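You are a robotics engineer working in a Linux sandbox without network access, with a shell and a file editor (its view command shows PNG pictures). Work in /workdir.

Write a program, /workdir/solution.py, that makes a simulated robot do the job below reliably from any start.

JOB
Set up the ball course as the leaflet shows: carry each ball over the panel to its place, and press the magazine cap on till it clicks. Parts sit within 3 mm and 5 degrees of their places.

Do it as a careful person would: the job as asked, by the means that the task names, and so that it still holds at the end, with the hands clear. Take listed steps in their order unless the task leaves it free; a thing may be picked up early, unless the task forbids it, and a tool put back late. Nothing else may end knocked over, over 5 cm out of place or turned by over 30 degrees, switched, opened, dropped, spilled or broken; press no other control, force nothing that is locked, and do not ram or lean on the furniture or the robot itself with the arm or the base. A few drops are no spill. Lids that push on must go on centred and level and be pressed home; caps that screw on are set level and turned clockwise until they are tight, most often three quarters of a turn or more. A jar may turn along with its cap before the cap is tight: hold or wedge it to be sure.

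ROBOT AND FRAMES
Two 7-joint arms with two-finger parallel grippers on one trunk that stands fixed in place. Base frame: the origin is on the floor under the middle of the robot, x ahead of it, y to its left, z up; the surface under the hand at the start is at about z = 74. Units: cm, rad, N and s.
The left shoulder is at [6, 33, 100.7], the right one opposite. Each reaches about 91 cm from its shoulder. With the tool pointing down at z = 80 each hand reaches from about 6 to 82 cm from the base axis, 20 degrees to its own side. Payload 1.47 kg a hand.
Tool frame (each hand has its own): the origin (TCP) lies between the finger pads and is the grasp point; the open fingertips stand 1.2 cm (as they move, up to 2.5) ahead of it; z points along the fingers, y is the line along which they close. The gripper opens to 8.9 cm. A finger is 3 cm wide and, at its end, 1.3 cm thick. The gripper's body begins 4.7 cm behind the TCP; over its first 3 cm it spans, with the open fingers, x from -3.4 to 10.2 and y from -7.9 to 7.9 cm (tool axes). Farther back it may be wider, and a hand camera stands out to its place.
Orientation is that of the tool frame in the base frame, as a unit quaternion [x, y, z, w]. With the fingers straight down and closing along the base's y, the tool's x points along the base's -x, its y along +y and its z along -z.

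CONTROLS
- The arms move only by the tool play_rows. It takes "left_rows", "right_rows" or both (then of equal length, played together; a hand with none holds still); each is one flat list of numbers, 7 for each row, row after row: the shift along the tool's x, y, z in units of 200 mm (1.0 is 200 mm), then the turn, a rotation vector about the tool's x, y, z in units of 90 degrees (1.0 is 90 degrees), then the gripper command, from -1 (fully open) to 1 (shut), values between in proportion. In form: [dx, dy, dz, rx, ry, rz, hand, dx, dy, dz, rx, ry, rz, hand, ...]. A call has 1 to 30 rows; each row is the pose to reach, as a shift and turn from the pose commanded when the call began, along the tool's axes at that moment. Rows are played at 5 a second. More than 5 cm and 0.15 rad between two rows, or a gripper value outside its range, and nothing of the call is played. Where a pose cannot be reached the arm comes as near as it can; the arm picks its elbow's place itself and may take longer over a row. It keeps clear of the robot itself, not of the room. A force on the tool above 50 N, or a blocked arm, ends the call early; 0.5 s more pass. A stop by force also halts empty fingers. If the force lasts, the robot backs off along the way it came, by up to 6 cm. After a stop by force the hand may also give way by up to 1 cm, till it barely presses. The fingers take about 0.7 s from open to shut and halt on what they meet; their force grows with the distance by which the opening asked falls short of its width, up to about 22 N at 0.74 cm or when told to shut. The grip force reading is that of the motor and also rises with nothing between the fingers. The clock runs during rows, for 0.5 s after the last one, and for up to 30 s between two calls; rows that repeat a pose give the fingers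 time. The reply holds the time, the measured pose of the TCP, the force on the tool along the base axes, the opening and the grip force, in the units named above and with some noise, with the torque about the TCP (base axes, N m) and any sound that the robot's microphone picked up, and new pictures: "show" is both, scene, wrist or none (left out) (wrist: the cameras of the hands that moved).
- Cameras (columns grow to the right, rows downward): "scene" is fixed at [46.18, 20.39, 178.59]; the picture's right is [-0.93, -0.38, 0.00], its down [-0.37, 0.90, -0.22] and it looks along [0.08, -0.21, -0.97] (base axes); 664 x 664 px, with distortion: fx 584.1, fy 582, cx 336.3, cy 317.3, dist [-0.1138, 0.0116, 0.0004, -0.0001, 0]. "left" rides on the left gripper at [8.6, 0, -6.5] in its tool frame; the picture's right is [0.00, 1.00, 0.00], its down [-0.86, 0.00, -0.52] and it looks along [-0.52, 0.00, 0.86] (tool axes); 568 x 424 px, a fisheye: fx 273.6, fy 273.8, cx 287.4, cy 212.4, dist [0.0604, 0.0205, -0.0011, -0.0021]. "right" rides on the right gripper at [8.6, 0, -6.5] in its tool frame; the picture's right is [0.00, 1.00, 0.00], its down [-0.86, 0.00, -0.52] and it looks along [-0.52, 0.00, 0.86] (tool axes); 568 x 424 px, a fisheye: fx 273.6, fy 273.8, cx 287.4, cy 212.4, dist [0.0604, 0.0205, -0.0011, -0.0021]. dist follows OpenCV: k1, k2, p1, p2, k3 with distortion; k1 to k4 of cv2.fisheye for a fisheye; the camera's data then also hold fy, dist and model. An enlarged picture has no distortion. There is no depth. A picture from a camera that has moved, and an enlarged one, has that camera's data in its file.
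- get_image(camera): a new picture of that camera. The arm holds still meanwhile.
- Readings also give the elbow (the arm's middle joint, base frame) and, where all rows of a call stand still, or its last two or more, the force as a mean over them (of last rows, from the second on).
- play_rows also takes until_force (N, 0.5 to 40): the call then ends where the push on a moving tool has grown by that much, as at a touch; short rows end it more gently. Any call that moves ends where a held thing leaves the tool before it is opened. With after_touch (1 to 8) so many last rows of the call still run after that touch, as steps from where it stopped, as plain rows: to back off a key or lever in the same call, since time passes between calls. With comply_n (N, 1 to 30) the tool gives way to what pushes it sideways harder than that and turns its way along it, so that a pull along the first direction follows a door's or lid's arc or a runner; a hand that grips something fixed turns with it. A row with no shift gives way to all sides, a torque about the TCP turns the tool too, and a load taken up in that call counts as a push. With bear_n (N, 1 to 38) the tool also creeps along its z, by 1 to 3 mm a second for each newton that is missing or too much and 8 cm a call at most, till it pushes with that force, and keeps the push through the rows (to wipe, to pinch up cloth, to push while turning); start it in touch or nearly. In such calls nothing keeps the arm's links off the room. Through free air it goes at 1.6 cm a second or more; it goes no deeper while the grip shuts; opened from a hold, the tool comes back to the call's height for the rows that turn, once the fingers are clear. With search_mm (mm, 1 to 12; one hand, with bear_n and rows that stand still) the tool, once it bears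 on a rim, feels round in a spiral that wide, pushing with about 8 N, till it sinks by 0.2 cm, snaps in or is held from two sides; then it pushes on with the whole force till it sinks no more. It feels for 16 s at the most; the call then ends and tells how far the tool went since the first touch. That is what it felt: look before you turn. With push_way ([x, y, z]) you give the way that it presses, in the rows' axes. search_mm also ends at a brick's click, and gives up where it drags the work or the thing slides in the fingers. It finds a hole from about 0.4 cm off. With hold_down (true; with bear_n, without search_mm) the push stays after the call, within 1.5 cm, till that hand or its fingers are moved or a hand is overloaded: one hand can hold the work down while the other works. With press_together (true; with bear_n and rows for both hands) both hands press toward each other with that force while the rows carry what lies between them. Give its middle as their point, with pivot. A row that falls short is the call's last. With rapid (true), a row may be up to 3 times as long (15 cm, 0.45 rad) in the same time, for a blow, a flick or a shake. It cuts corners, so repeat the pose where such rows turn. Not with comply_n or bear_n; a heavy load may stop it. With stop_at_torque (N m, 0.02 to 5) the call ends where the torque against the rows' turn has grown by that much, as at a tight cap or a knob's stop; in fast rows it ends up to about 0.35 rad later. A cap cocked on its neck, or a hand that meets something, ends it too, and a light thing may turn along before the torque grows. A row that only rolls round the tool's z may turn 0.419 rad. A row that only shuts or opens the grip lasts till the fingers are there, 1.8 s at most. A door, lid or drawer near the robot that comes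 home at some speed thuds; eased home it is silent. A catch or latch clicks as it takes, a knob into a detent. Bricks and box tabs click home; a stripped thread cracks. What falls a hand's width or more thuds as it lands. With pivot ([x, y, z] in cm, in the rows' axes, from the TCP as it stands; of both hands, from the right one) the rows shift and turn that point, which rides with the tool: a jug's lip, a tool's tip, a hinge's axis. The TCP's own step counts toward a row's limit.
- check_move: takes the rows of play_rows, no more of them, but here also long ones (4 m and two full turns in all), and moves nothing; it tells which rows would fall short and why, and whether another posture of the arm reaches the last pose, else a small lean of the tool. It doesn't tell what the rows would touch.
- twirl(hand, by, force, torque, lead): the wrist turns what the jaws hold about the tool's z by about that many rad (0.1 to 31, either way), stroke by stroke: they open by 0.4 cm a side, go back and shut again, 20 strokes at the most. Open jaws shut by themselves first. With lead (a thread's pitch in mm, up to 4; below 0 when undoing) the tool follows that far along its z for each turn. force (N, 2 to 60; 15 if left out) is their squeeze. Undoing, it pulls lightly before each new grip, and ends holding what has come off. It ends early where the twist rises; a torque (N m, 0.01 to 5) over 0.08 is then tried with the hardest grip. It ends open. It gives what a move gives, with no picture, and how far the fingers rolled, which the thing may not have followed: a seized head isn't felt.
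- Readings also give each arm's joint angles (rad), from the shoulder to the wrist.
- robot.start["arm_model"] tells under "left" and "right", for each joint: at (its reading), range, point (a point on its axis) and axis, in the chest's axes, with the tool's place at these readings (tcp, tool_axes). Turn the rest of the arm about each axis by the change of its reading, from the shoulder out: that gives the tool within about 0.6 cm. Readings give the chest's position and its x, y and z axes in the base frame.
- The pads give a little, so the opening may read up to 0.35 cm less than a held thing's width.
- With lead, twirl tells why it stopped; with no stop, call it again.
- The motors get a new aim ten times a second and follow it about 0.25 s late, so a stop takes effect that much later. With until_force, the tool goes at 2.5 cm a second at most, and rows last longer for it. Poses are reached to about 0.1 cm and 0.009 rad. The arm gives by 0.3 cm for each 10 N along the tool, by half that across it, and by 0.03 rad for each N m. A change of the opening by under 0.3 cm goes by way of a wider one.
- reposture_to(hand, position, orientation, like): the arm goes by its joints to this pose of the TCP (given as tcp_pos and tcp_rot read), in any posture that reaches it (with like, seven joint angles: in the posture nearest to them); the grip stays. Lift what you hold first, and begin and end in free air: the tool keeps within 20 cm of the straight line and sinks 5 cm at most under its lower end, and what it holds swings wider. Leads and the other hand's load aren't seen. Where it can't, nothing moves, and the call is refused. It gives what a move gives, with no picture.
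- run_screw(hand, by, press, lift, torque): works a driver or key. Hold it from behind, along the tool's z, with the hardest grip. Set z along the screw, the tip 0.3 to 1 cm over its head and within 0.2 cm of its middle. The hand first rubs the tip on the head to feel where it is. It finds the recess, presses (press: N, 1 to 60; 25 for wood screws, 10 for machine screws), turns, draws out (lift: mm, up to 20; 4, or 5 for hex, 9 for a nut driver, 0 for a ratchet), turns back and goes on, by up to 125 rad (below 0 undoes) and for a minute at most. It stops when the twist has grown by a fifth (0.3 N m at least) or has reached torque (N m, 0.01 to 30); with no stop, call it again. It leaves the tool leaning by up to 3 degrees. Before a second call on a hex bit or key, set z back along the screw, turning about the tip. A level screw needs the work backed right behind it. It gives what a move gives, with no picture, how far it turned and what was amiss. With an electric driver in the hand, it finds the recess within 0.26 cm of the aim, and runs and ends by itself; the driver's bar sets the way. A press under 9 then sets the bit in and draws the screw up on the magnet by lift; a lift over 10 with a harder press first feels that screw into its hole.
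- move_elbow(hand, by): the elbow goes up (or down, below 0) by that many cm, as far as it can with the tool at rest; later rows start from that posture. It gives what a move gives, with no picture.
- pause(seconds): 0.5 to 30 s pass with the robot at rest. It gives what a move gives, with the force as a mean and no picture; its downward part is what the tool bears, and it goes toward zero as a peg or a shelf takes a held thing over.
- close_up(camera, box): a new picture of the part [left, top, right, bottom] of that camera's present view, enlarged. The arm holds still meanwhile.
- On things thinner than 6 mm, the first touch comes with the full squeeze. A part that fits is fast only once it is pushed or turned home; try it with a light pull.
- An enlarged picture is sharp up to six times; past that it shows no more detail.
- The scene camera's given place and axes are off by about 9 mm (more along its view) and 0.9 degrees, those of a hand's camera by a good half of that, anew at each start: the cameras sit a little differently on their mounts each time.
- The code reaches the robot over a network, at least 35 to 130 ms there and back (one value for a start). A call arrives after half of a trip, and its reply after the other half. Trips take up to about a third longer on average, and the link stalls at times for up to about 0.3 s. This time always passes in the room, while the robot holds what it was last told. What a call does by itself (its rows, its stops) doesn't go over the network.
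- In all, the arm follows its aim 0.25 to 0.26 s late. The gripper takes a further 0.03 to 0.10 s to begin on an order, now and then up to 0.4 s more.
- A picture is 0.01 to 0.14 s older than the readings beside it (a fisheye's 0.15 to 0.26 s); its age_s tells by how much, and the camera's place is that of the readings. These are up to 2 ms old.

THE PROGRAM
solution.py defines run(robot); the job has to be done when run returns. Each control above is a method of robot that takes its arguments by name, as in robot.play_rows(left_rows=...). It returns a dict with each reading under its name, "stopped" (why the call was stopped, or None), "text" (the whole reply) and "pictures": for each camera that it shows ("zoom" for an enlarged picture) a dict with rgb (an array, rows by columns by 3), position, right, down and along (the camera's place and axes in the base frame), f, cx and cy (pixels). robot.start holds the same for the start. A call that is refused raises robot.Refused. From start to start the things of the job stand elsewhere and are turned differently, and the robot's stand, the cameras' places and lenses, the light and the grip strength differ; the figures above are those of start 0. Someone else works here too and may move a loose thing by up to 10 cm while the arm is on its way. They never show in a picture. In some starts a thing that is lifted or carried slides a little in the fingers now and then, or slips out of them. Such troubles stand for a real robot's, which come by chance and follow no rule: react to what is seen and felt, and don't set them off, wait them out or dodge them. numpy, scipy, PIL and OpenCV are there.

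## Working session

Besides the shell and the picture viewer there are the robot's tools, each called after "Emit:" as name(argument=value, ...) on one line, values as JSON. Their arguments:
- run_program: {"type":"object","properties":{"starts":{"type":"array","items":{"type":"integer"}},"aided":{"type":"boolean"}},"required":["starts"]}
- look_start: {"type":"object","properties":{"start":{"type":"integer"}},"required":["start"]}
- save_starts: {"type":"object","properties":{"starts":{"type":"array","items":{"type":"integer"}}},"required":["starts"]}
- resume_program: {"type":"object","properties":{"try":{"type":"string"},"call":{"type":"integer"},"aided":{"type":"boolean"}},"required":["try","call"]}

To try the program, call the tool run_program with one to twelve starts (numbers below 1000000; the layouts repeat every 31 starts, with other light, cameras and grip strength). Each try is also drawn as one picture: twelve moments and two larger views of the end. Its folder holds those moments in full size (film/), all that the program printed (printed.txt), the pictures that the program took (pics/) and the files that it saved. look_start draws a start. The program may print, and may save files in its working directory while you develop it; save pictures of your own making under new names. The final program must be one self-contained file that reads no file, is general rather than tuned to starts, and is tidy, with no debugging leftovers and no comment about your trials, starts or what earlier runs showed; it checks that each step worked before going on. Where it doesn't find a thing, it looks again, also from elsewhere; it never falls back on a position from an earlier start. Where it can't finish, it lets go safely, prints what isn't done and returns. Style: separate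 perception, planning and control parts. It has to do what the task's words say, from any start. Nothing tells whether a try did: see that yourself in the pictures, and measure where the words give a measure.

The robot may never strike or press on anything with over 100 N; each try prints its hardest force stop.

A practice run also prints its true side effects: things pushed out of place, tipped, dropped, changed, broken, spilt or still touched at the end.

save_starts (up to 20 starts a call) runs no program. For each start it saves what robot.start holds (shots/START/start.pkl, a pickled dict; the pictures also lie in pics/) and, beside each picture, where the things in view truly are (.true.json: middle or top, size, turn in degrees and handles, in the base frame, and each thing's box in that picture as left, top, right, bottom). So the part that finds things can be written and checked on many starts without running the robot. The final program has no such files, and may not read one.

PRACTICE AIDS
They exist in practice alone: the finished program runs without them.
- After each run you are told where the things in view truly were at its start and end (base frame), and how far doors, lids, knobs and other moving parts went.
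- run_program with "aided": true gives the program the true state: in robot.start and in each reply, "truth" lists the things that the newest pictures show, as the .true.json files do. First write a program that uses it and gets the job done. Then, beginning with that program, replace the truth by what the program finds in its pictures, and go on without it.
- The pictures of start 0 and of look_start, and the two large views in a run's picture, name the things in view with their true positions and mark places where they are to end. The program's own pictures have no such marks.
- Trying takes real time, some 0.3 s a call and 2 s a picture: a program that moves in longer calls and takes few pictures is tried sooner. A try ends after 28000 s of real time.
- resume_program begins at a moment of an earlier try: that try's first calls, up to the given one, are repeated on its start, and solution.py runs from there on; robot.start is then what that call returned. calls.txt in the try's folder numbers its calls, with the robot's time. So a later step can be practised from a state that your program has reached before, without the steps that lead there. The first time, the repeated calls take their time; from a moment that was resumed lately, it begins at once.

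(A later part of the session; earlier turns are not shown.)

```bash
cd /workdir && cat src/h_job.py
```

```text
class Lookout:
    """Takes the cameras where they are needed and keeps the map of the table up to date.

    A station of the left hand is the offset from the panel that it looks at, its yaw, its tilt and its distance.
    """
    WIDE = (((-8, 24, 0), 0, 33, 46), ((4, 34, 0), 25, 50, 48))
    CLOSE = (((0, 2, 3), 40, 35, 33), ((0, 2, 3), -95, 35, 33))

    def __init__(self, rig):
        self.rig, self.table, self.watcher = rig, None, None
        self.swerves = itertools.cycle((0, -1, 1))

    def travel(self, goals):
        """Takes empty hands to the given poses, over everything that is known."""
        rig, routes = self.rig, {}
        if self.watcher in goals:
            self.watcher = None
        for side, goal in goals.items():
            if not rig.tool(side).near(goal, 1, 3):
                body = [HAND_BODY, fingers(max(rig.opening(side), rig.asked_opening[side]))]
                routes[side] = Room(self.table).flight(side, [rig.tool(side), goal], body) if self.table else [goal]
        if routes:
            rig.move(routes, "quick")

    def park(self, *sides):
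        """Takes empty hands out of the way, and frees an arm that is wound up or gets stuck."""
        self.travel({side: parking(side) for side in sides})
        for side in sides:
            if self.rig.wrist_flipped(side) or not self.is_parked(side):
                self.unwind(side, parking(side))
            if not self.is_parked(side):
                raise Setback(f"the {side} arm is stuck")

    def make_way(self, side):
        """Parks the other hand, and this one too if it has been watching, as only that way back has been checked."""
        self.park(*(hand for hand in SIDES if hand != side or hand == self.watcher))

    def is_parked(self, side):
        return self.rig.tool(side).near(parking(side), 6, 25)

    def unwind(self, side, goal):
        """Takes an empty hand to the goal by a detour that unwinds the arm's joints."""
        self.travel({side: parking(side)})
        self.rig.stretch(side)
        self.travel({side: goal})

    def tour(self, middle, enlarge=False):
        """Goes round the table with both hands, a little differently each time, and returns the views."""
        rig, views, swerve = self.rig, [], next(self.swerves)

        def station(side, offset, yaw, tilt, distance):
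            target = middle + np.multiply(offset, (1, SIDES[side], 1)) + 4 * swerve * X
            return drawn_in(side, viewpoint(target, (yaw + 12 * swerve) * SIDES[side], tilt, distance))

        rig.asked_opening = dict.fromkeys(SIDES, OPEN)
        for stop in self.WIDE:
            self.travel({side: station(side, *stop) for side in SIDES})
            views += [rig.look(side) for side in SIDES]
        for side, stop in itertools.product(reversed(SIDES), self.CLOSE):
            self.travel({side: station(side, *stop), other(side): parking(other(side))})
            views.append(rig.look(side))
            if enlarge:
                views.append(rig.close_up(side, middle + grid((-8, 8), (-17, 17), [Panel.TOP])))
        self.park(*SIDES)
        return views + [rig.look("scene")]

    def find_panel(self):
        """Finds the panel, calibrates the cameras on it, and returns the plain views that were taken for that."""
        rig = self.rig
        guess, share = rough_panel(rig.start_views())
        rig.shift({side: max(110 - rig.tool(side).p[2], 0) * Z for side in SIDES}, "quick", rest=0)
        for _ in range(3):
            if share < 0.3:
                self.travel({side: stance((40, 22 * sign, 115), 0, 35) for side, sign in SIDES.items()})
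                guess, share = rough_panel([rig.look(camera) for camera in rig.cameras])
            if guess is not None:
                views = self.tour(guess.p, enlarge=True)
                panel, agreeing = calibrate(views, guess)
                if all(sum(view.camera.name == side for view in agreeing) >= 3 for side in SIDES):
                    self.table = Table(panel)
                    return [view for view in views if view.plain and (view.camera.name in SIDES or view in agreeing)]
            share = 0.0
        raise Setback("the panel was not found")

    def search(self, views, things):
        """Looks for the things all over the table, first where they were last seen and where they belong."""
        table = self.table
        search = Search(table, views, table.panel.p[:2] + (8, -8), (42, 62))
        for thing in things:
            hints = [table.poses.pop(thing)] if thing in table.poses else []
            hints += [step.target(table) for step in STEPS
                      if step.thing is thing and step.carrier in table.poses and not step.fall]
            if thing is PARTS_RACK and PLATE in table.poses:
                hints += [table.poses[PLATE] @ spin @ PartsRack.SLOT.inverse() for spin in spins(180)]
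            pose = search.find(thing, hints)
            if pose is not None:
                table.poses[thing] = pose

    def survey(self):
        self.search(self.find_panel(), (LEAFLET, BINDER, BALL_RACK, PLATE, PARTS_RACK, *PARTS[1:]))

    def take_stock(self):
        """Looks round the table, makes sure of what has been placed and finds everything else anew."""
        table = self.table
        self.park(*SIDES)
        for step in open_steps(table)[:1]:
            if step.fall:
                self.peek(step, "left")
        views, settled = self.tour(table.panel.p), set()
        for step in reversed(STEPS):
            if step.is_done(table):
                vouched_for = step.fall or step.thing in settled
                if vouched_for or table.examine(step.thing, [table.poses[step.thing]], views, 0).edges > 0.3:
                    settled |= {step.thing, step.carrier}
        if open_steps(table) or not settled >= set(PARTS):
            self.search(views, [thing for thing in (BALL_RACK, PARTS_RACK, *PARTS) if thing not in settled])

    def check_around(self, side, thing):
        """Looks from above whether the thing and its loose neighbours have been moved. Returns those that have."""
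        table, view, moved = self.table, self.rig.look(side), []
        middle, loose = table.poses[thing].p, [step.thing for step in open_steps(table)]
        for near in [thing] + [t for t in loose if t is not thing and t in table.poses]:
            before = table.poses[near]
            if near is thing or np.linalg.norm(before.p - middle) < 26 and table.shows(near, view):
                sighting = table.examine(near, [before], [view], 0.44)
                if near is thing and sighting.plausible:
                    table.poses[near] = sighting.pose
                elif near is thing or sighting.edges < 0.3:
                    pose = Search(table, [view], before.p[:2], (20, 20)).find(near, least_score=0.45)
                    if pose is not None:
                        table.poses[near] = pose
                        moved += [] if pose.near(before, 0.5, 360) else [near]
        return moved

    def pinpoint(self, side, thing):
        """Measures a loose thing from close by, in an enlarged view or a plain one. Returns whether it is there."""
        table, before = self.table, self.table.poses[thing]
        for enlarged in (True, False):
            view = self.rig.close_up(side, before(thing.skin)) if enlarged else self.rig.look(side)
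            sighting = table.examine(thing, [before], [view], 0.66, STANDING)
            if sighting.plausible:
                table.poses[thing] = sighting.pose
                if thing is CAP and is_reversed(sighting.pose, view):
                    table.poses[CAP] = sighting.pose @ CAP.upside_down
                    raise Setback("the cap lies the other way round")
                return True
        return False

    def watch(self, side, seat, holder):
        """Brings the free hand's camera to the side of the seat, if its arm can get there and back."""
        for tool in itertools.islice(plan_watch(self.table, side, seat, holder), 5):
            if self.rig.can_follow(side, [tool, parking(side)]):
                self.rig.asked_opening[side] = OPEN
                self.travel({side: tool})
                self.watcher = side
                return

    def close_ups(self, side, thing, pose):
        return [self.rig.close_up(camera, pose(thing.skin), 1.5) for camera in (side, self.watcher) if camera]

    def measure_grip(self, side, thing, grip):
        """The held thing's pose in the tool frame."""
        tool = self.rig.tool(side)
        sighting = self.table.examine_held(thing, clamped(thing, grip), self.close_ups(side, thing, tool @ grip))
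        if sighting.edges < 0.25:
            raise Setback(f"the {thing} does not show between the fingers")
        return clamped(thing, tool.inverse() @ sighting.pose)

    def confirm(self, side, thing, left_at):
        """Notes the pose of a thing that has just been let go, if it shows there."""
        sighting = self.table.examine(thing, [left_at], self.close_ups(side, thing, left_at), 0.3, FREE)
        if sighting.plausible:
            self.table.poses[thing] = sighting.pose

    def peek(self, step, side):
        """Looks down the tube, and notes the step's ball there if it lies on top."""
        mouth, target = self.table.poses[TUBE](Tube.HEIGHT * Z), step.target(self.table)
        self.travel({side: viewpoint(mouth, azimuth(mouth - SHOULDERS[side]), 31, 20)})
        if self.table.colour_of(self.rig.look(side), target(0.8 * spokes(12))) == step.thing.colour:
            self.table.poses[step.thing] = target


class Handler:
    """Picks things up, carries them and puts them in their seats.

    While the hand on `side` holds a `thing`, `grip` is that thing's pose in the tool frame, `width` its width
    between the fingers and `origin` the seat and the stop where it can be put back.
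    """
    MOST_REGRIPS = 3

    def __init__(self, rig, lookout):
        self.rig, self.lookout, self.table = rig, lookout, lookout.table
        self.refused, self.regrips = [], Counter()
        self.side = self.thing = self.grip = self.width = self.origin = None

    @property
    def holding(self):
        return self.thing is not None and abs(self.rig.opening(self.side) - self.width + 0.1) < 0.4

    @property
    def held_pose(self):
        return self.rig.tool(self.side) @ self.grip

    def height_over(self, seat):
        return (self.held_pose.p - seat.pose.p)[2]

    def check_hold(self):
        if self.thing is not None and not self.holding:
            raise Setback(f"the {self.thing} slipped out of the fingers")

    def go(self, route, pace, stop=None, **options):
        """Moves the working hand. Returns whether a touch ended the move; raises where anything else went wrong."""
        for poses in (route, route[-1:]):
            stopped = self.rig.move({self.side: poses}, pace, **options)["stopped"]
            self.check_hold()
            if stopped and "until_force" not in options:
                break
            if stopped or self.rig.tool(self.side).near(route[-1], 1.0, 4):
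                return bool(stopped)
        self.refused.append((self.side, stop.tool if stop else route[-1]))
        raise Setback(stopped or "the arm fell short of a pose")

    def shift(self, vector, pace, **options):
        self.rig.shift({self.side: vector}, pace, **options)
        self.check_hold()

    def line_up(self, tool, point, within):
        """Takes out what a move to the tool pose has left sideways at a point of the tool frame."""
        for _ in range(3):
            error = tool(point) - self.rig.tool(self.side)(point)
            if np.hypot(*error[:2]) > within:
                self.shift(error, "slow", rest=1)

    def beyond_reach(self, plan, seat):
        """The first stop of the plan that the arm would not get to from where it is, or None."""
        side, pick = plan.side, plan.pick.tool
        if not self.rig.can_follow(side, [pick]):
            return plan.pick
        route = [pick, leaned(side, pick.shifted(10 * Z)), *self.waypoints(seat, plan.place), plan.place.tool]
        return None if self.rig.can_follow(side, route) else plan.place

    def set_out(self, seat):
        """Plans the transfer and takes the hand to high above the thing. Returns the plan."""
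        for _ in range(5):
            plan = plan_transfer(self.table, seat, self.refused)
            if plan is None:
                break
            side = self.side = plan.side
            self.lookout.make_way(side)
            self.rig.asked_opening[side] = plan.pick.opening
            self.lookout.travel({side: plan.pick.tool})
            if self.beyond_reach(plan, seat):
                self.lookout.unwind(side, plan.pick.tool)
            if not (stop := self.beyond_reach(plan, seat)):
                return plan
            self.refused.append((side, stop.tool))
        raise Setback(f"no hand can take the {seat.thing} to its place")

    def approach(self, seat):
        """Brings the open fingers right over the thing, following it if it is moved meanwhile. Returns the plan."""
        table, thing = self.table, seat.thing
        misses = 0
        for _ in range(6):
            plan, planned_at = self.set_out(seat), table.poses[thing]
            if self.lookout.check_around(self.side, thing):
                continue
            pick = plan.pick
            tool = following(thing, pick.tool, planned_at, table.poses[thing])
            top = thing.solids.placed(table.poses[thing]).bounds()[1][2]
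            over = leaned(self.side, raised(tool, [fingers(pick.opening)], top + 1.5))
            if self.go([over], "slow", pick, until_force=6):
                self.refused.append((self.side, pick.tool))
                raise Setback(f"the hand met something on its way to the {thing}")
            if self.lookout.pinpoint(self.side, thing):
                tool = following(thing, pick.tool, planned_at, table.poses[thing])
                return plan._replace(pick=pick._replace(tool=tool))
            misses += 1
            if misses == 2:
                break
        raise Setback(f"the {thing} is no longer where it was")

    def take(self, seat):
        """Picks the thing up. Returns the stop that was planned for leaving it."""
        rig, thing = self.rig, seat.thing
        plan = self.approach(seat)
        touched = self.go([plan.pick.tool.shifted(2 * Z), plan.pick.tool], "feel", plan.pick, rest=1, until_force=5)
        if touched and not rig.tool(self.side).near(plan.pick.tool, 0.25, 4):
            self.refused.append((self.side, plan.pick.tool))
            raise Setback(f"the fingers met something on their way to the {thing}")
        self.line_up(plan.pick.tool, 0 * Z, 0.12)
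        rig.set_fingers(self.side, 0)
        start = self.table.poses.pop(thing)
        self.thing, self.grip = thing, clamped(thing, rig.tool(self.side).inverse() @ start)
        self.width, self.origin = plan.width, (on_level(thing, start), plan.pick)
        if not self.holding:
            raise Setback(f"the fingers did not close on the {thing}")
        self.go([rig.tool(self.side).shifted(3 * Z)], "slow", rest=1)
        taken, self.grip = self.grip, self.lookout.measure_grip(self.side, thing, self.grip)
        aside, _, outward = (self.grip @ taken.inverse())(Z) - Z
        if (outward > 1.2 or abs(aside) > 2.0) and self.regrips[thing] < self.MOST_REGRIPS:
            self.regrips[thing] += 1
            raise Setback(f"the {thing} slid in the fingers")
        return plan.place

    def take_with_two_hands(self, seat):
        """One hand lifts the thing as it lies and holds it out, the other takes it by its top.

        Returns the stop for leaving it.
        """
        rig, thing = self.rig, seat.thing
        meeting = plan_meeting(self.table, thing, self.refused)
        stop = self.take(meeting)
        giver, taker = self.side, other(self.side)
        self.carry(meeting, stop, watched=False)
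        self.go([held_out(thing, giver, stop.tool, self.grip)], "steady")
        self.grip = self.lookout.measure_grip(giver, thing, self.grip)
        held = self.held_pose
        tool, stop = plan_takeover(self.table, seat, taker, held, rig.tool(giver))
        if tool is None or not self.pinch(taker, tool):
            raise Setback(f"the {thing} could not be handed over")
        rig.set_fingers(giver, OPEN)
        rig.shift({giver: -8 * rig.tool(giver).axis}, "slow")
        self.side, self.grip, self.width = taker, clamped(thing, rig.tool(taker).inverse() @ held), thing.width
        self.origin = seat, stop
        return stop

    def pinch(self, side, tool):
        """Shuts the free hand on the thing that is held out to it. Draws back, and tells so, if it misses."""
        rig, width = self.rig, self.thing.width
        rig.asked_opening[side] = width + 2.4
        self.lookout.travel({side: tool @ Pose(-9 * Z)})
        rig.move({side: [tool]}, "slow", until_force=4)
        if rig.tool(side).near(tool, 0.6, 4):
            rig.set_fingers(side, 0)
            if abs(rig.opening(side) - width) < 0.4:
                return True
        rig.set_fingers(side, width + 2.4)
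        rig.shift({side: -9 * tool.axis}, "slow")
        return False

    def hover(self, seat, stop):
        return leaned(self.side, stop.tool.shifted((seat.depth + 3) * Z))

    def waypoints(self, seat, stop):
        over = self.hover(seat, stop)
        return [*(leaned(self.side, Pose((*point[:2], over.p[2]), over.R)) for point in seat.by_way_of), over]

    def carry(self, seat, stop, watched=True):
        """Carries the thing, no higher than need be, to above its seat. A ball needs no watching by the other hand."""
        side = self.side
        self.lookout.park(other(side))
        route = [self.rig.tool(side), *self.waypoints(seat, stop)]
        body = [HAND_BODY, fingers(self.width), self.thing.solids.placed(self.grip)]
        level = max(lowest(tool, body) for tool in (route[0], route[-1]))
        self.go(Room(self.table).flight(side, route, body, level) + route[-1:], "steady", stop)
        if watched and not isinstance(self.thing, Ball):
            self.lookout.watch(other(side), seat, stop.tool)

    def aim(self, seat, stop):
        """Looks how the thing sits in the fingers. Returns the stop that seats it."""
        for _ in range(4):
            self.grip = self.lookout.measure_grip(self.side, self.thing, self.grip)
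            planned, stop = stop, plan_place(self.table, seat, self.side, self.grip, stop)
            if stop is None:
                raise Setback(f"the {self.thing} has turned too far in the fingers")
            if stop.tool.near(planned.tool, 1.0, 4):
                break
            if stop.tool.near(planned.tool, 8, 30):
                self.go([self.hover(seat, stop)], "slow", stop)
            else:
                self.carry(seat, stop)
        return stop

    def lower(self, seat, stop, goal):
        """Leads the thing into its seat and pushes it home, unless it catches on the way in."""
        first, *lead = lead_in(seat, goal)
        self.go([first], "slow", stop, rest=1)
        self.line_up(first, self.grip.p, 0.06)
        if seat.depth > 1:
            if self.go(lead, "creep", stop, rest=0, until_force=7):
                return
            self.go([goal.shifted(0.4 * Z)], "feel", stop, rest=0, until_force=10)
        beyond = 0.5 + 0.06 * seat.push if seat.push else 0.0
        self.shift(-(self.height_over(seat) + beyond) * Z, "creep", rest=1, until_force=seat.push or 4)

    def is_seated(self, seat):
        if isinstance(self.thing, Ball):
            return self.height_over(seat) < (1.2 if seat.push else 2.0)
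        self.grip = self.lookout.measure_grip(self.side, self.thing, self.grip)
        return is_at(self.thing, self.held_pose, seat.pose, *((0.6, 15) if self.thing is CAP else (0.35, 4.5)))

    def put(self, seat, stop):
        """Seats the thing, lets go of it and raises the hand. Returns where the thing was left.

        What has clicked on is never lifted again, as it would take its carrier along.
        """
        clicks = self.rig.clicks
        for aside in (0 * X, 0 * X, 0 * X, *(0.15 * spokes(4))):
            stop = self.aim(seat, stop)
            self.lower(seat, stop, stop.tool.shifted(aside))
            if self.rig.clicks > clicks or self.is_seated(seat):
                break
            self.shift((seat.depth + 2 - self.height_over(seat)) * Z, "slow")
        else:
            raise Setback(f"the {self.thing} did not go in")
        left_at = seat.pose if self.rig.clicks > clicks else self.held_pose
        self.rig.set_fingers(self.side, stop.opening)
        self.thing = None
        self.go([leaned(self.side, self.rig.tool(self.side).shifted(rise * Z)) for rise in (3.5, 7)], "slow")
        return left_at

    def press_cap(self):
        """Presses on the middle of the cap with the shut fingertips."""
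        self.side, stop = plan_press(self.table)
        if stop is None:
            raise Setback("no hand can press the cap")
        self.lookout.make_way(self.side)
        self.rig.asked_opening[self.side] = 0.0
        self.lookout.travel({self.side: stop.tool})
        if not self.rig.can_follow(self.side, [stop.tool]):
            self.lookout.unwind(self.side, stop.tool)
        self.go([stop.tool.shifted(1.5 * Z)], "slow", stop)
        self.shift(-4.0 * Z, "creep", rest=1, until_force=28)
        self.go([stop.tool.shifted(2 * Z)], "slow", stop, rest=0)
        self.rig.asked_opening[self.side] = OPEN
        self.go([leaned(self.side, stop.tool.shifted(7 * Z))], "slow", stop)

    def clear_out(self):
        """After a setback: puts back what is still held, opens the fingers and raises the hand."""
        rig = self.rig
        if self.holding:
            seat, stop = self.origin
            if np.hypot(*(self.held_pose.p - seat.pose.p)[:2]) > 1.5:
                with suppress(Setback):
                    self.carry(seat, stop)
                    self.table.poses[seat.thing] = self.put(seat, stop)
            if self.holding:
                rig.shift({self.side: -(self.height_over(seat) + 1) * Z}, "feel", until_force=4)
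                self.table.poses[seat.thing] = seat.pose
        if self.side:
            rig.set_fingers(self.side, min(OPEN, max(rig.opening(self.side), rig.asked_opening[self.side] - 1.5) + 1.5))
            rig.shift({self.side: 3 * Z}, "slow", rest=0)
        self.thing = None


# ======================================================================================
# The job
# ======================================================================================

def attempt(action, *arguments):
    """Tells whether the action went through. No trouble may keep the hands from letting go safely afterwards."""
    try:
        action(*arguments)
    except Exception as trouble:
        print(f"Setback: {trouble}.")
        return False
    return True


class Job:
    """Works through the leaflet's steps."""
    MOST_TRIES = 8
    MOST_CLEARINGS = 5

    def __init__(self, robot):
        self.rig = Rig(robot)
        self.lookout = Lookout(self.rig)
        self.handler = None
        self.clearings = 0
        self.cap_pressed = False

    @property
    def table(self):
        return self.lookout.table

    def is_done(self, step):
        return self.table is not None and step.is_done(self.table) and (step.thing is not CAP or self.cap_pressed)

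    def to_do(self):
        return [step for step in STEPS if not self.is_done(step)]

    def make_room(self):
        """Moves things that are, or will be, hard to get at or in the way to the bare table."""
        handler = self.handler
        while self.clearings < self.MOST_CLEARINGS and (seat := plan_clearing(self.table, handler.refused)):
            self.clearings += 1
            stop = handler.take(seat)
            handler.carry(seat, stop)
            self.lookout.confirm(handler.side, seat.thing, handler.put(seat, stop))
            if seat.thing not in self.table.poses:
                raise Setback(f"the {seat.thing} has not stayed where it was put")

    def bring(self, step):
        """Takes the step's thing to its place and looks whether it is there."""
        handler, thing = self.handler, step.thing
        if thing not in self.table.poses:
            raise Setback(f"the {thing} was not found")
        self.make_room()
        seat = step.seat(self.table)
        take = handler.take_with_two_hands if takes_two_hands(thing, self.table.poses[thing]) else handler.take
        stop = take(seat)
        handler.carry(seat, stop)
        left_at = handler.put(seat, stop)
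        if step.fall:
            self.lookout.peek(step, handler.side)
        else:
            self.lookout.confirm(handler.side, thing, left_at)

    def close_magazine(self, step):
        """Puts the cap on, and presses it once more if it has not clicked or does not sit right."""
        if not step.is_done(self.table, 2.0, 20):
            clicks = self.rig.clicks
            self.bring(step)
            self.cap_pressed = self.rig.clicks > clicks
        if not self.is_done(step) and step.is_done(self.table, 2.0, 20):
            self.handler.press_cap()
            self.cap_pressed = True
            del self.table.poses[CAP]
            self.lookout.confirm(self.handler.side, CAP, step.target(self.table))

    def take_step(self, step):
        if step.thing is CAP:
            self.close_magazine(step)
        else:
            self.bring(step)
        if not self.is_done(step):
            raise Setback(f"the {step.thing} does not show at its place")

    def work(self):
        """Takes the open steps in their order, and looks everything over after a setback and at the end."""
        tries = Counter()
        while (steps := self.to_do()) and tries[steps[0].thing] < self.MOST_TRIES:
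            tries[steps[0].thing] += 1
            if not attempt(self.take_step, steps[0]):
                attempt(self.handler.clear_out)
            elif self.to_do():
                continue
            attempt(self.lookout.take_stock)

    def run(self):
        """Returns the things that are not at their places in the end."""
        if attempt(self.lookout.survey):
            self.handler = Handler(self.rig, self.lookout)
            self.work()
        return [step.thing for step in self.to_do()]


def run(robot):
    left = Job(robot).run()
    print("Not in place: " + ", ".join(map(str, left)) if left else "The ball course is set up.")
```

```bash
cd /workdir && cat src/b_things.py && cat dev/common.py && cat dev/rec.py && cat build.sh
```

```text
# ======================================================================================
# Models of the things and of the gripper
# ======================================================================================

class Thing:
    """A thing as perception and planning know it, with its origin in the middle of its foot and its z axis up.

    `solids` is the room it takes and `cover` the part of that which hides its own edges. `outline(eye)` gives
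    those edges. `marks` lists (colour, weight, points) that tell it from its surroundings, and `rests` the ways
    it can lie on a level, of which a search tries the best `trials`. A fit leaves it unturned about the axes
    `round_about`, and seeks its edges within each of `reaches` in turn.
    """
    cover = None
    round_about = []
    rests = [[Pose()]]
    reaches = (0.4, 0.25, 0.15, 0.1)
    trials = 3
    skin_spacing = 0.7

    @cached_property
    def skin(self):
        return self.solids.skin(self.skin_spacing)

    @cached_property
    def middle(self):
        return np.mean(self.solids.bounds(), axis=0)

    @cached_property
    def handle(self):
        """The point that closing fingers take between them."""
        return self.middle

    @cached_property
    def upside_down(self):
        """Its pose, in its own frame, if it is turned over on the spot."""
        return Pose(2 * self.middle, turn(Y, 180))

    def __repr__(self):
        return self.name


class Furnishing(Thing):
    """A large thing that is only to be kept clear of."""
    reaches = (1.0, 0.6, 0.3, 0.15)


def turned(rest, period=360, step=10):
    return [Pose(R=turn(Z, yaw)) @ rest for yaw in range(0, period, step)]


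class Panel(Thing):
    """The fixed base of the course: x runs from its blue front strip to the back, y to the magazine's end."""
    name = "panel"
    TOP, SOCKET_DEPTH = 3.0, 2.2
    TUBE_MOUTH = np.array([0, 11.5, TOP + 2.8])
    NEAR_MOUTH = np.array([-4, -11, TOP + 2.6])
    FAR_MOUTH = np.array([4, -11, TOP + 2.6])
    GUIDE_MOUTH = np.array([0, 0, TOP + 4.0])
    BASE = box((-8, 8), (-17.4, 17.4), (0, TOP))
    SLATS = np.arange(-16, 17, 2.0)
    solids = join([BASE, box((-6, 6), (-19.3, 19.3), (0, 0.6)),
                   cylinder(3.08, (TOP, TUBE_MOUTH[2]), TUBE_MOUTH),
                   cylinder(1.37, (TOP, NEAR_MOUTH[2]), NEAR_MOUTH), cylinder(1.37, (TOP, FAR_MOUTH[2]), FAR_MOUTH),
                   box((-7.16, -5.26), (-0.98, 0.98), (TOP, GUIDE_MOUTH[2])),
                   box((5.26, 7.16), (-0.98, 0.98), (TOP, GUIDE_MOUTH[2]))])
    cover = solids

    def outline(self, eye):
        edges = [ring(3.08, self.TUBE_MOUTH, count=60), ring(2.53, self.TUBE_MOUTH, count=60)]
        edges += [ring(r, mouth, count=30) for mouth in (self.NEAR_MOUTH, self.FAR_MOUTH) for r in (1.37, 0.98)]
        top = self.GUIDE_MOUTH[2]
        for s in (-1, 1):
            edges.append(line((7.16 * s, -0.8, top), (7.16 * s, 0.8, top), 10))
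            for t in (-1, 1):
                edges.append(line((7.0 * s, 0.98 * t, top), (5.4 * s, 0.98 * t, top), 6))
                edges.append(line((5.26 * s, 0.6 * t, top), (5.26 * s, 0.9 * t, top), 3))
        for y in self.SLATS:
            away = 1 if y > eye[1] else -1
            border = y + 0.75 * away
            edges.append(line((-7.4, border, self.TOP), (7.8, border, self.TOP), 8, away * Y, "white"))
            edges.append(line((-7.63, y - 0.6, self.TOP), (-7.63, y + 0.6, self.TOP), 3, X, "blue"))
            edges.append(line((7.97, y - 0.6, self.TOP), (7.97, y + 0.6, self.TOP), 2))
        return join(edges)

    def brightness(self, x, y):
        """How light the top is at the given places, against the table."""
        grey = np.ones_like(x)
        on = (abs(x) < 8) & (abs(y) < 17.4)
        grey[on & ((abs(wrap(y, 2.0)) > 0.75) | (abs(y) > 16.75))] = 0.2
        grey[on & (x < -7.63)] = 0.5
        grey[np.hypot(abs(x) - 4, y - self.FAR_MOUTH[1]) < 2.1] = 0.2
        grey[np.hypot(x, y - self.TUBE_MOUTH[1]) < 3.2] = 1.0
        return grey


class Ball(Thing):
    """Unlike the other things, a ball has its origin at its centre."""
    RADIUS, width = 1.9, 3.8
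    solids, round_about = sphere(RADIUS), [0, 1, 2]
    rests = [[Pose(RADIUS * Z)]]

    def __init__(self, colour):
        self.name, self.colour = colour + " ball", colour
        self.marks = [(colour, 1, np.vstack([0 * Z, 1.1 * spokes(8)])), (colour, -1, 3.2 * spokes(12))]

    def outline(self, eye):
        share, facing = self.RADIUS / np.linalg.norm(eye), aligning(Z, eye).T
        colour = None if self.colour == "white" else self.colour
        edges = ring(self.RADIUS * np.sqrt(1 - share ** 2), self.RADIUS * share * Z, colour, count=48)
        return Outline(edges.point @ facing, edges.tangent @ facing, edges.outward @ facing, edges.change)


class Cap(Thing):
    name = "cap"
    RADIUS, HEIGHT, SKIRT, width = 2.75, 1.8, 0.8, 5.5
    solids, round_about = cylinder(RADIUS, (0, HEIGHT)), [2]
    marks = [("blue", 1, np.vstack([0 * Z, 2 * spokes(10)]) + Z), ("blue", -1, 4.2 * spokes(12) + Z)]
    rests, trials = [[Pose()], turned(Pose((-HEIGHT / 2, 0, RADIUS), turn(Y, 90)))], 12

    def outline(self, eye):
        return join([end_silhouette(self.RADIUS - 0.05, self.HEIGHT - 0.05, 1, eye, "blue", 60),
                     end_silhouette(self.RADIUS, 0.05, -1, eye, "blue", 60),
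                     flanks(self.RADIUS, (0.3, 1.5), eye, "blue", 4)])


class CapRim(Thing):
    """The edge round the hollow in the cap's underside."""

    def outline(self, eye):
        return ring(2.42, 0 * Z, "black")


class Tube(Thing):
    name = "tube"
    RADIUS, HEIGHT, BAND, width = 2.34, 12.2, (10.2, 11.0), 4.68
    solids, round_about = cylinder(RADIUS, (0, HEIGHT)), [2]
    marks = [("azure", 1.0, RADIUS * spokes(16) + 10.6 * Z),
             ("azure", -0.5, on_axis([3, 5])),
             ("beige", 0.7, on_axis(np.arange(2, 9))),
             ("beige", -0.5, np.vstack([5.5 * spokes(8) + 3 * Z, 5.5 * spokes(8) + 7 * Z]))]
    rests, trials = [[Pose()], turned(Pose((-HEIGHT / 2, 0, RADIUS), turn(Y, 90)))], 12

    def outline(self, eye):
        return join([ring(self.RADIUS + 0.02, self.BAND[0] * Z, "blue", 0, -1),
                     ring(self.RADIUS + 0.02, self.BAND[1] * Z, "blue", 0, 1),
                     flanks(self.RADIUS, (0.5, 9.8), eye, "tinted"),
                     end_silhouette(self.RADIUS, 0, -1, eye),
                     end_silhouette(self.RADIUS, self.HEIGHT + 0.04, 1, eye)])


class Stand(Thing):
    STEM, CUP, HOLLOW, CUP_HEIGHT, width = 0.79, 2.1, 1.3, 1.2, 4.2
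    round_about, trials = [2], 12

    def __init__(self, name, height, cup_colour):
        self.name, self.height, self.neck, self.cup_colour = name, height, height - self.CUP_HEIGHT, cup_colour
        self.handle = (height - self.CUP_HEIGHT / 2) * Z
        self.solids = self.cover = join([cylinder(self.STEM, (0, self.neck)), cylinder(self.CUP, (self.neck, height))])
        # A hand that comes from above cannot use the room under the cup.
        self.skin = cylinder(self.CUP + 0.2, (0, height)).skin(self.skin_spacing)
        self.marks = [("azure", 1.5, on_axis(np.arange(0.5, self.neck - 0.9))),
                      ("azure", -1, np.vstack([2.2 * spokes(8) + 2 * Z, on_axis([-1.5, height + 1])])),
                      (cup_colour, 0.4, 1.5 * spokes(8) + self.handle)]
        lean = 90 - np.degrees(np.arctan2(self.CUP - self.STEM, self.neck))
        lying = Pose((-height / 2, 0, self.STEM * np.sin(np.radians(lean))), turn(Y, lean))
        self.rests = [[Pose()], [self.upside_down], turned(lying)]

    def outline(self, eye):
        colour = "white" if self.cup_colour == "white" else None
        return join([ring(self.CUP, self.height * Z, count=48),
                     ring(self.HOLLOW, self.height * Z, count=24),
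                     end_silhouette(self.CUP, self.neck, -1, eye),
                     flanks(self.CUP, (self.neck + 0.2, self.height - 0.2), eye, colour, 3),
                     flanks(self.STEM, (0.3, self.neck - 0.2), eye, "blue", int(3 * self.neck)),
                     end_silhouette(self.STEM, 0.03, -1, eye, "blue", 20)])


class Plate(Thing):
    name = "hurdle plate"
    HEIGHT, width = 8.5, 0.6
    solids = box((-6, 6), (-0.3, 0.3), (0, HEIGHT))
    marks = [("yellow", 1, grid(range(-5, 6, 2), [0], [2, 4, 5.5, 8.2])),
             ("yellow", -1, np.vstack([grid([-8, 8], [0], [4, 8]), grid([-4, 0, 4], [-5, 5], [8])])),
             ("black", 0.5, grid(range(-5, 6), [0], [7.3])),
             ("black", -0.5, grid(range(-5, 6), [0], [1.2]))]
    rests = [turned(Pose(), 180, 6), turned(Pose((0, HEIGHT / 2, 0.3), turn(X, 90)), 360, 6)]

    def outline(self, eye):
        tops = [line((-6, 0.3 * s, self.HEIGHT), (6, 0.3 * s, self.HEIGHT), 24, s * Y - Z, "white")
                for s in (-1, 1) if s * eye[1] > 1]
        return join([box_silhouette(self.solids, eye, "yellow"), *tops])


class PartsRack(Furnishing):
    name = "parts rack"
    BASE = box((-13, 13), (-3, 3), (0, 0.8))
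    SOCKETS, SLOT = (-10.0, -3.5), Pose((7, 0, 0.8))
    solids = join([BASE, box((3, 11), (-1.1, 1.1), (0, 2.2)), *(cylinder(1.45, (0, 2.6), (x, 0)) for x in SOCKETS)])
    cover = solids
    marks = [("grey", 1, grid(range(-12, 13, 3), [-2.2, 2.2], [0.5])),
             ("grey", -1, np.vstack([grid(range(-12, 13, 4), [-4.5, 4.5], [0.5]),
                                     grid([-14.5, 14.5], [-2, 0, 2], [0.5])]))]
    rests = [turned(Pose(), 360, 4)]

    def outline(self, eye):
        return join([box_silhouette(self.BASE, eye, "black", 1.0),
                     *(ring(r, (x, 0, 2.6), count=20) for x in self.SOCKETS for r in (0.95, 1.4))])


class BallRack(Furnishing):
    name = "ball rack"
    BASE = box((-6.8, 6.8), (-10.2, 10.2), (0, 0.5))
    solids = join([BASE, *(cylinder(1.75, (0, 1.1), at) for at in grid((-3.4, 3.4), (-6.8, 0, 6.8), [0]))])
    marks = [("blue", 1, grid([-6, -2, 2, 6], [-9.4, -5, 0, 5, 9.4], [0.5])),
             ("blue", -1, np.vstack([grid([-8, 8], [-9, -3, 3, 9], [0.5]), grid([-5, 0, 5], [-11.5, 11.5], [0.5])]))]
    rests = [turned(Pose(), 180, 4)]

    def outline(self, eye):
        return box_silhouette(self.BASE, eye, "blue", 1.0)


class Binder(Furnishing):
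    name = "binder"
    solids, skin_spacing = box((-14.25, 14.25), (-3.9, 3.9), (0, 31.8)), 1.5
    marks = [("blue", 1, grid([-13.5, -7, 0, 7, 13.5], [-3.3, 3.3], [0.5, 4, 10])),
             ("blue", -0.7, grid([-12, -4, 4, 12], [-5, 5], [0])),
             ("blue", -0.3, grid([-15.5, 15.5], [-2, 2], [0, 4]))]
    rests = [turned(Pose(), 180, 6)]

    def outline(self, eye):
        return box_silhouette(self.solids, eye, "blue", 1.5)


class Leaflet(Furnishing):
    """A card folded like a tent; its origin is the middle of the printed side's lower edge, x pointing to the back."""
    name = "leaflet"
    LEAN, LENGTH = 27.0, 29.7
    FACE = Pose(R=turn(Y, LEAN))
    SHEET = box((0, 0.1), (-21, 21), (0, LENGTH)).placed(FACE)
    solids = join([box((0, 1), (-21, 21), (0, LENGTH)).placed(FACE), box((8, 19.3), (-21, 21), (0, 20))])
    skin_spacing = 1.5
    marks = [("white", 1, FACE(grid([0], range(-20, 21, 4), [1, 4, 8]))),
             ("white", -1, np.vstack([grid([-1.5], range(-20, 21, 5), [0]),
                                      FACE(grid([0], [-22.5, 22.5], [1, 4, 8]))]))]
    rests = [turned(Pose(), 360, 4)]

    def outline(self, eye):
        return box_silhouette(self.SHEET, eye, "white", 1.5)


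PANEL, PLATE, TUBE, CAP = Panel(), Plate(), Tube(), Cap()
SHORT_STAND, TALL_STAND = Stand("short stand", 6.8, "grey"), Stand("tall stand", 10.8, "white")
BLACK, WHITE, RED, ORANGE, GREEN = (Ball(colour) for colour in ("black", "white", "red", "orange", "green"))
PARTS = (PLATE, TUBE, TALL_STAND, SHORT_STAND, CAP, BLACK, WHITE, RED, ORANGE, GREEN)
PARTS_RACK, BALL_RACK, LEAFLET, BINDER = PartsRack(), BallRack(), Leaflet(), Binder()

# The gripper and the wrist, in the tool frame.

OPEN = 8.9
CAMERA_MOUNT = Pose((8.62, 0, -6.46), [[0, -0.856, -0.517], [1, 0, 0], [0, -0.517, 0.856]])
HAND_BODY = join([box((-3.2, 3.2), (-5.1, 5.1), (-15.5, -4.7)), box((-0.8, 0.8), (-8.7, 8.7), (-9, -4.7)),
                  box((-5.6, -3.2), (-1.8, 1.8), (-12, -8.3)), box((7.4, 11.2), (-1.5, 1.5), (-10.2, -6)),
                  box((3.2, 7.4), (-0.8, 0.8), (-13, -9.5)), cylinder(4.6, (-29, -15.5)),
                  sphere(4.5).placed(Pose((-7.6, 0, -24.7)))])


def tip_reach(opening):
    """How far the fingertips stand ahead of the TCP; the linkage swings them forward as they close."""
    return float(np.sqrt(5.5 ** 2 - (opening / 2 - 0.9) ** 2) - 3.0)


def fingers(opening):
    """The pads, the fingers and their links."""
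    tip, gap, parts = tip_reach(opening), opening / 2, []
    for s in (-1, 1):
        parts += [box((-1.55, 1.55), (s * gap, s * (gap + 0.7)), (tip - 4.2, tip)),
                  box((-0.9, 0.9), (s * gap, s * (gap + 1.3)), (tip - 4.2, tip - 0.5)),
                  box((-1.2, 1.2), (s * gap, s * (gap + 2.6)), (tip - 5.0, tip - 3.7)),
                  box((-1.2, 1.2), (s * gap, s * (gap + 3.3)), (tip - 7.4, tip - 5.0))]
    return join(parts)

import pickle,time,json,sys,glob,os
for f in sorted(glob.glob('/workdir/src/[a-f]_*.py')): exec(compile(open(f).read(),f,'exec'))
sys.path.insert(0,'/workdir/dev');from mont import mont
np.set_printoptions(suppress=True,precision=2,linewidth=200)
def loadlog(run):
    cams={n:Camera(n) for n in('scene','left','right')};V=[]
    for e in pickle.load(open(f'/workdir/runs/{run}/log.pkl','rb')):
        if 'pic' not in e: continue
        v=View(e['pic'],cams[e['cam']],None if e['tool'] is None else Pose(*e['tool']),e['opening']);v.tag=e['tag'];v.entry=e;V.append(v)
    return cams,V
def truth(start):
    T={}
    for c in ('scene','left','right'):
        for t in json.load(open(f'/workdir/shots/{start%31}/pics/000_{c}.true.json'))['things']: T[(t['name'],tuple(t['centre']))]=t
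    return list(T.values())
def overlay(v,items,scale=1):
    im=cv2.resize(v.rgb,None,fx=scale,fy=scale,interpolation=cv2.INTER_CUBIC)
    for thing,pose in items:
        eye=pose.inverse()(v.pose.p);e=thing.outline(eye);vis=v.sees(pose(e.point))
        if thing.cover is not None: vis&=~thing.cover.hides(e.point,eye)
        for u in (v.project(pose(e.point[vis]))+.5)*scale-.5: cv2.circle(im,(int(u[0]*16),int(u[1]*16)),11,(255,0,255),-1,cv2.LINE_AA,4)
    return im

import re
BALLS=('black','white','red','green','orange')
def run_truth(run):
    """True poses at the start, by short names (from the saved shots of the same layout)."""
    n=int(run.split('start')[1])%31
    T={}
    for c in ('scene','left','right'):
        for t in json.load(open(f'/workdir/shots/{n}/pics/000_{c}.true.json'))['things']: T.setdefault(t['name'],{})[tuple(t['centre'])]=t
    return {k:list(v.values()) for k,v in T.items()}
def calibrated(run,cache=True):
    cams,V=loadlog(run)
    f=f'/workdir/runs/{run}/cal.pkl'
    if cache and os.path.exists(f):
        p,R,F=pickle.load(open(f,'rb'))
        for n,c in cams.items(): c.fault=Pose(*F[n])
        return Pose(p,R),V
    g=rough_panel(V[:3])[0]
    pose,ok=calibrate([v for v in V[3:] if v.tag[:4] in('wide','clos','zoom','scen')][:13],g)
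    pickle.dump((pose.p,pose.R,{n:(c.fault.p,c.fault.R) for n,c in cams.items()}),open(f,'wb'))
    print(run,'calibrated',pose.p,round(azimuth(pose.R[:,0]),2),len(ok))
    return pose,V
SURVEYS=[os.path.basename(r) for r in sorted(glob.glob('/workdir/runs/00[89]_*'))]
def loadrec(run):
    p=glob.glob(f'/workdir/runs/{run}*/rec.pkl')[0] if not os.path.exists(run) else run;L=[]
    for q in [p]+sorted(glob.glob(p+'.*')):
        f=open(q,'rb')
        while True:
            try: L.append(pickle.load(f))
            except Exception: break
    return L[0],L[1:]
def recpics(L):
    return [(i,k,p) for i,(n,a,r) in enumerate(L) for k,p in (r.get('pictures') or {}).items()]

THINGS={t.name:t for t in (PANEL,PARTS_RACK,BALL_RACK,LEAFLET,BINDER,*PARTS)}
TNAMES={PLATE:'hurdle plate',TUBE:'magazine tube',CAP:'magazine cap',SHORT_STAND:'short ball stand',TALL_STAND:'tall ball stand'}
def mid(th): lo,hi=th.solids.bounds();return (lo+hi)/2
class Case:
    def __init__(s,run,d,reply):
        s.run,s.d,s.n,s.callers,s.truth,s.reply=run,d,d['n'],d['callers'],reply.get('truth',[]),reply
        s.table=Table(Pose(*d['poses']['panel']),{THINGS[k]:Pose(*v) for k,v in d['poses'].items()})
        s.side,s.thing,s.grip=(d['held'][0],THINGS[d['held'][1]],Pose(*d['held'][2])) if d['held'] else (None,)*3
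    @cached_property
    def view(s):
        d=s.d;cam=Camera(d['camera']);fault,off,col=d['cams'][d['camera']];cam.fault=Pose(*fault);cam.table_colour=col
        v=View(list(s.reply['pictures'].values())[0],cam,d['tool'] and Pose(*d['tool']),d['opening'],join([p.placed(Pose(*t)) for k,(t,o) in d['tools'].items() if k!=d['camera'] for p in (HAND_BODY,fingers(o))]))
        if off is not None: cam.offsets=[off]
        return v
    def true(s,th,near):
        L=[t for t in s.truth if t['name']==TNAMES.get(th,'practice ball')]
        return min(L,key=lambda t:np.linalg.norm(t['centre']-near)) if L else None
    def terr(s,th,pose,near=None):
        t=s.true(th,pose(mid(th)) if near is None else near);return (pose(mid(th))-t['centre'])*10 if t else np.full(3,np.nan)
def cases(run,caller=None):
    run=os.path.basename(glob.glob(f'/workdir/runs/{run}*')[0]) if not os.path.exists(f'/workdir/runs/{run}') else run
    start,L=loadrec(f'/workdir/runs/{run}/rec.pkl');L=[l for l in L if 'refused' not in l[2]];f=open(f'/workdir/runs/{run}/state.pkl','rb');out=[]
    while True:
        try: d=pickle.load(f)
        except Exception: return out
        if caller is None or caller in d['callers']: out.append(Case(run,d,L[d['n']-1][2]))
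def runs(pat): return [os.path.basename(r) for r in sorted(glob.glob('/workdir/runs/'+pat))]

for f in sorted(glob.glob('/workdir/src/[gh]_*.py')): exec(compile(open(f).read(),f,'exec'))
def survey_of(run):
    """A lookout with the calibrated views of a dev run's first survey, and the true things."""
    f=open(f'/workdir/runs/{run}/rec.pkl','rb');start=pickle.load(f);d=pickle.load(open(f'/workdir/runs/{run}/state.pkl','rb'))
    class R: pass
    R.start=start;rig=Rig(R);views=[];T={}
    for t in start['truth']: T.setdefault(t['name'],{})[tuple(t['centre'])]=t
    while True:
        name,k,r=pickle.load(f)
        for t in r.get('truth',[]): T.setdefault(t['name'],{})[tuple(t['centre'])]=t
        if name=='get_image':
            views.append(rig.view(k['camera'],r['pictures'][k['camera']]))
            if k['camera']=='scene': break
        elif name=='play_rows': rig.readings.update(r)
    for n,(fault,off,col) in d['cams'].items():
        rig.cameras[n].fault=Pose(*fault)
        if off is not None: rig.cameras[n].offsets=[off]
    L=Lookout(rig);L.table=Table(Pose(*d['poses']['panel']))
    return L,views,{k:list(v.values()) for k,v in T.items()}


# ---- development recorder ----
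import pickle, time
np.set_printoptions(suppress=True,precision=2,linewidth=200)
class _Rec:
    def __init__(s, robot):
        s.r = robot; s.start = robot.start; s.Refused = robot.Refused; s.f = open('rec.pkl', 'wb'); s.n = 0; s.clock=0
        pickle.dump(dict(robot.start), s.f)
    def __getattr__(s, name):
        def call(**k):
            try: out = getattr(s.r, name)(**k)
            except s.Refused as e:
                pickle.dump((name, k, {'refused': str(e)}), s.f); s.f.flush(); raise
            s.n += 1; s.clock=out.get('clock',s.clock)
            if out.get('heard') or out.get('stopped'): _log('   call',name,out.get('heard'),(out.get('stopped') or '')[:90])
            _truth(name,out)
            pickle.dump((name, k, dict(out)), s.f); s.f.flush()
            if s.f.tell()>30e6: s.f=open('rec.pkl.%04d'%s.n,'wb')
            return out
        return call
_J=[None];_T={}
_NAMES={PLATE:'hurdle plate',TUBE:'magazine tube',CAP:'magazine cap',SHORT_STAND:'short ball stand',TALL_STAND:'tall ball stand'}
def _mid(th): lo,hi=th.solids.bounds();return (lo+hi)/2
def _true(th,near,out=None):
    L=[t for t in (out or _T.get('last',{})).get('truth',[]) if t['name']==_NAMES.get(th,'practice ball')]
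    return min(L,key=lambda t:np.linalg.norm(t['centre']-near)) if L else None
def _truth(name,out):
    if 'truth' not in out: return
    _T['last']=out
    h=_J[0] and _J[0].handler
    if not h or h.thing is None or _J[0].rig.asked_opening[h.side]>0 or h.side+'_tcp_pos' not in out:
        if not h or h.thing is None: _T.pop('g',None)
        return
    tool=Pose(out[h.side+'_tcp_pos'],Rotation.from_quat(out[h.side+'_tcp_rot']).as_matrix())
    t=_true(h.thing,(tool@h.grip)(_mid(h.thing)),out)
    if t is None: return
    g=tool.inverse()(t['centre']);old=_T.setdefault('g',h.grip(_mid(h.thing)))
    if np.linalg.norm(g-old)>0.16:
        _log('   TRUE slide',h.thing,((g-old)*10).round(1),'tilt',t['tilt'],'at',t['centre'],'open',out[h.side+'_opening']);_T['g']=g
def _terr(th,pose):
    t=_true(th,pose(_mid(th))) if th in PARTS else None
    return ' TERR %s t%s'%(((pose(_mid(th))-t['centre'])*10).round(1),t['tilt']) if t else ''
_R=[None];_LOG=[None]
def _log(*a):
    if _LOG[0] is None: _LOG[0]=open('dev.log','w')
    print('%3d %3d'%(_R[0].n,_R[0].clock),*a,file=_LOG[0]);_LOG[0].flush()
def _pe(a,b): return '%s %s'%(((a.p-b.p)*10).round(1),(rotvec(a.R@b.R.T)*1000).round())
def _wrap(owner,name,fmt):
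    f=owner[name] if isinstance(owner,dict) else getattr(owner,name)
    def g(*a,**k):
        out=f(*a,**k);t=fmt(out,*a,**k)
        if t: _log(t)
        return out
    owner.__setitem__(name,g) if isinstance(owner,dict) else setattr(owner,name,g)
_wrap(Table,'examine',lambda o,self,th,gs,vs,*a,**k:'   ex %s %dv%s %.2f %.2f %s at %s'%(th,len(vs),'' if vs[0].plain else 'z',o.edges,o.colours,_pe(o.pose,gs[0]),o.pose.p)+_terr(th,o.pose))
_wrap(globals(),'plan_transfer',lambda o,tab,seat,*a,**k:not k and 'PLAN %s '%seat.thing+('%s %.1f gap %.2f %s %s'%(o.side,o.cost,o.pick.gap,stance_of(o.side,o.pick.tool).round(),stance_of(o.side,o.place.tool).round()) if o else 'NONE'))
_wrap(Lookout,'measure_grip',lambda o,self,side,th,g:'  grip %s %s open %.2f'%(o.p,_pe(o,g),self.rig.opening(side)))
_wrap(Table,'colour_of',lambda o,self,v,pts:'  peek %s %s'%(o,dict((c,round(float(x),2)) for c,x in zip(COLOURS,colours_at([v],self.panel,pts).mean(0)) if x>.05)))
_wrap(Lookout,'watch',lambda o,self,side,*a:'  watch %s %s'%(self.watcher,stance_of(side,self.rig.tool(side)).round()))
_wrap(Rig,'can_follow',lambda o,self,side,poses:not o and '  CANNOT %s %s'%(side,stance_of(side,poses[0]).round()))
_wrap(globals(),'plan_clearing',lambda o,*a:o and 'CLEAR %s %s'%(o.thing,o.pose.p))
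_wrap(Handler,'height_over',lambda o,self,seat:'  over %s F %s'%(((self.rig.tool(self.side)(self.grip.p)-seat.pose.p)*10).round(1),np.array(self.rig.readings[self.side+'_ft_force'])))
_wrap(Lookout,'check_around',lambda o,*a:o and 'MOVED %s'%o)
_ji=Job.__init__
def _jinit(self,r): _ji(self,r);_J[0]=self
Job.__init__=_jinit
import sys
_S=[None]
def _state(o,self,camera,picture):
    j=_J[0]
    if j is None or j.table is None: return
    if _S[0] is None: _S[0]=open('state.pkl','wb')
    f=sys._getframe();callers=[]
    while f: callers.append(f.f_code.co_name);f=f.f_back
    h=j.handler;P=lambda p:None if p is None else (p.p,p.R)
    pickle.dump(dict(n=_R[0].n,camera=camera,callers=callers[2:12],tool=P(o.tool),opening=o.opening,
        cams={n:(P(c.fault),np.mean(c.offsets,0) if c.offsets else None,c.table_colour) for n,c in self.cameras.items()},
        poses={t.name:P(p) for t,p in j.table.poses.items()},
        tools={s:(P(self.tool(s)),self.opening(s)) for s in SIDES},
        held=h and h.thing and (h.side,h.thing.name,P(h.grip))),_S[0]);_S[0].flush()
_wrap(Rig,'view',_state)
_print=print
def print(*a,**k):
    if 'file' not in k: _log('>>',*a)
    _print(*a,**k)
_attempt=attempt
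def attempt(action,*a):
    def f(*a):
        try: action(*a)
        except Setback: raise
        except Exception:
            import traceback;_log('>> CRASH',traceback.format_exc());raise
    return _attempt(f,*a)
_run = run
def run(robot):
    t = time.time(); c = time.process_time();_R[0]=_Rec(robot)
    try: _run(_R[0])
    finally: print('real %.0f cpu %.0f' % (time.time() - t, time.process_time() - c))
_wrap(Rig,'stretch',lambda o,self,side:'>> UNWIND %s %s'%(side,np.array(self.readings[side+'_joint angles'])))
_wrap(Handler,'beyond_reach',lambda o,self,plan,seat:o and '>> BEYOND %s'%('pick' if o is plan.pick else 'place'))
#!/bin/sh
cd /workdir
if [ "$1" = final ]; then cat src/[a-z]_*.py > solution.py; else cat src/[a-z]_*.py dev/rec.py > solution.py; fi
python3 -c "import ast;ast.parse(open('solution.py').read())"
```

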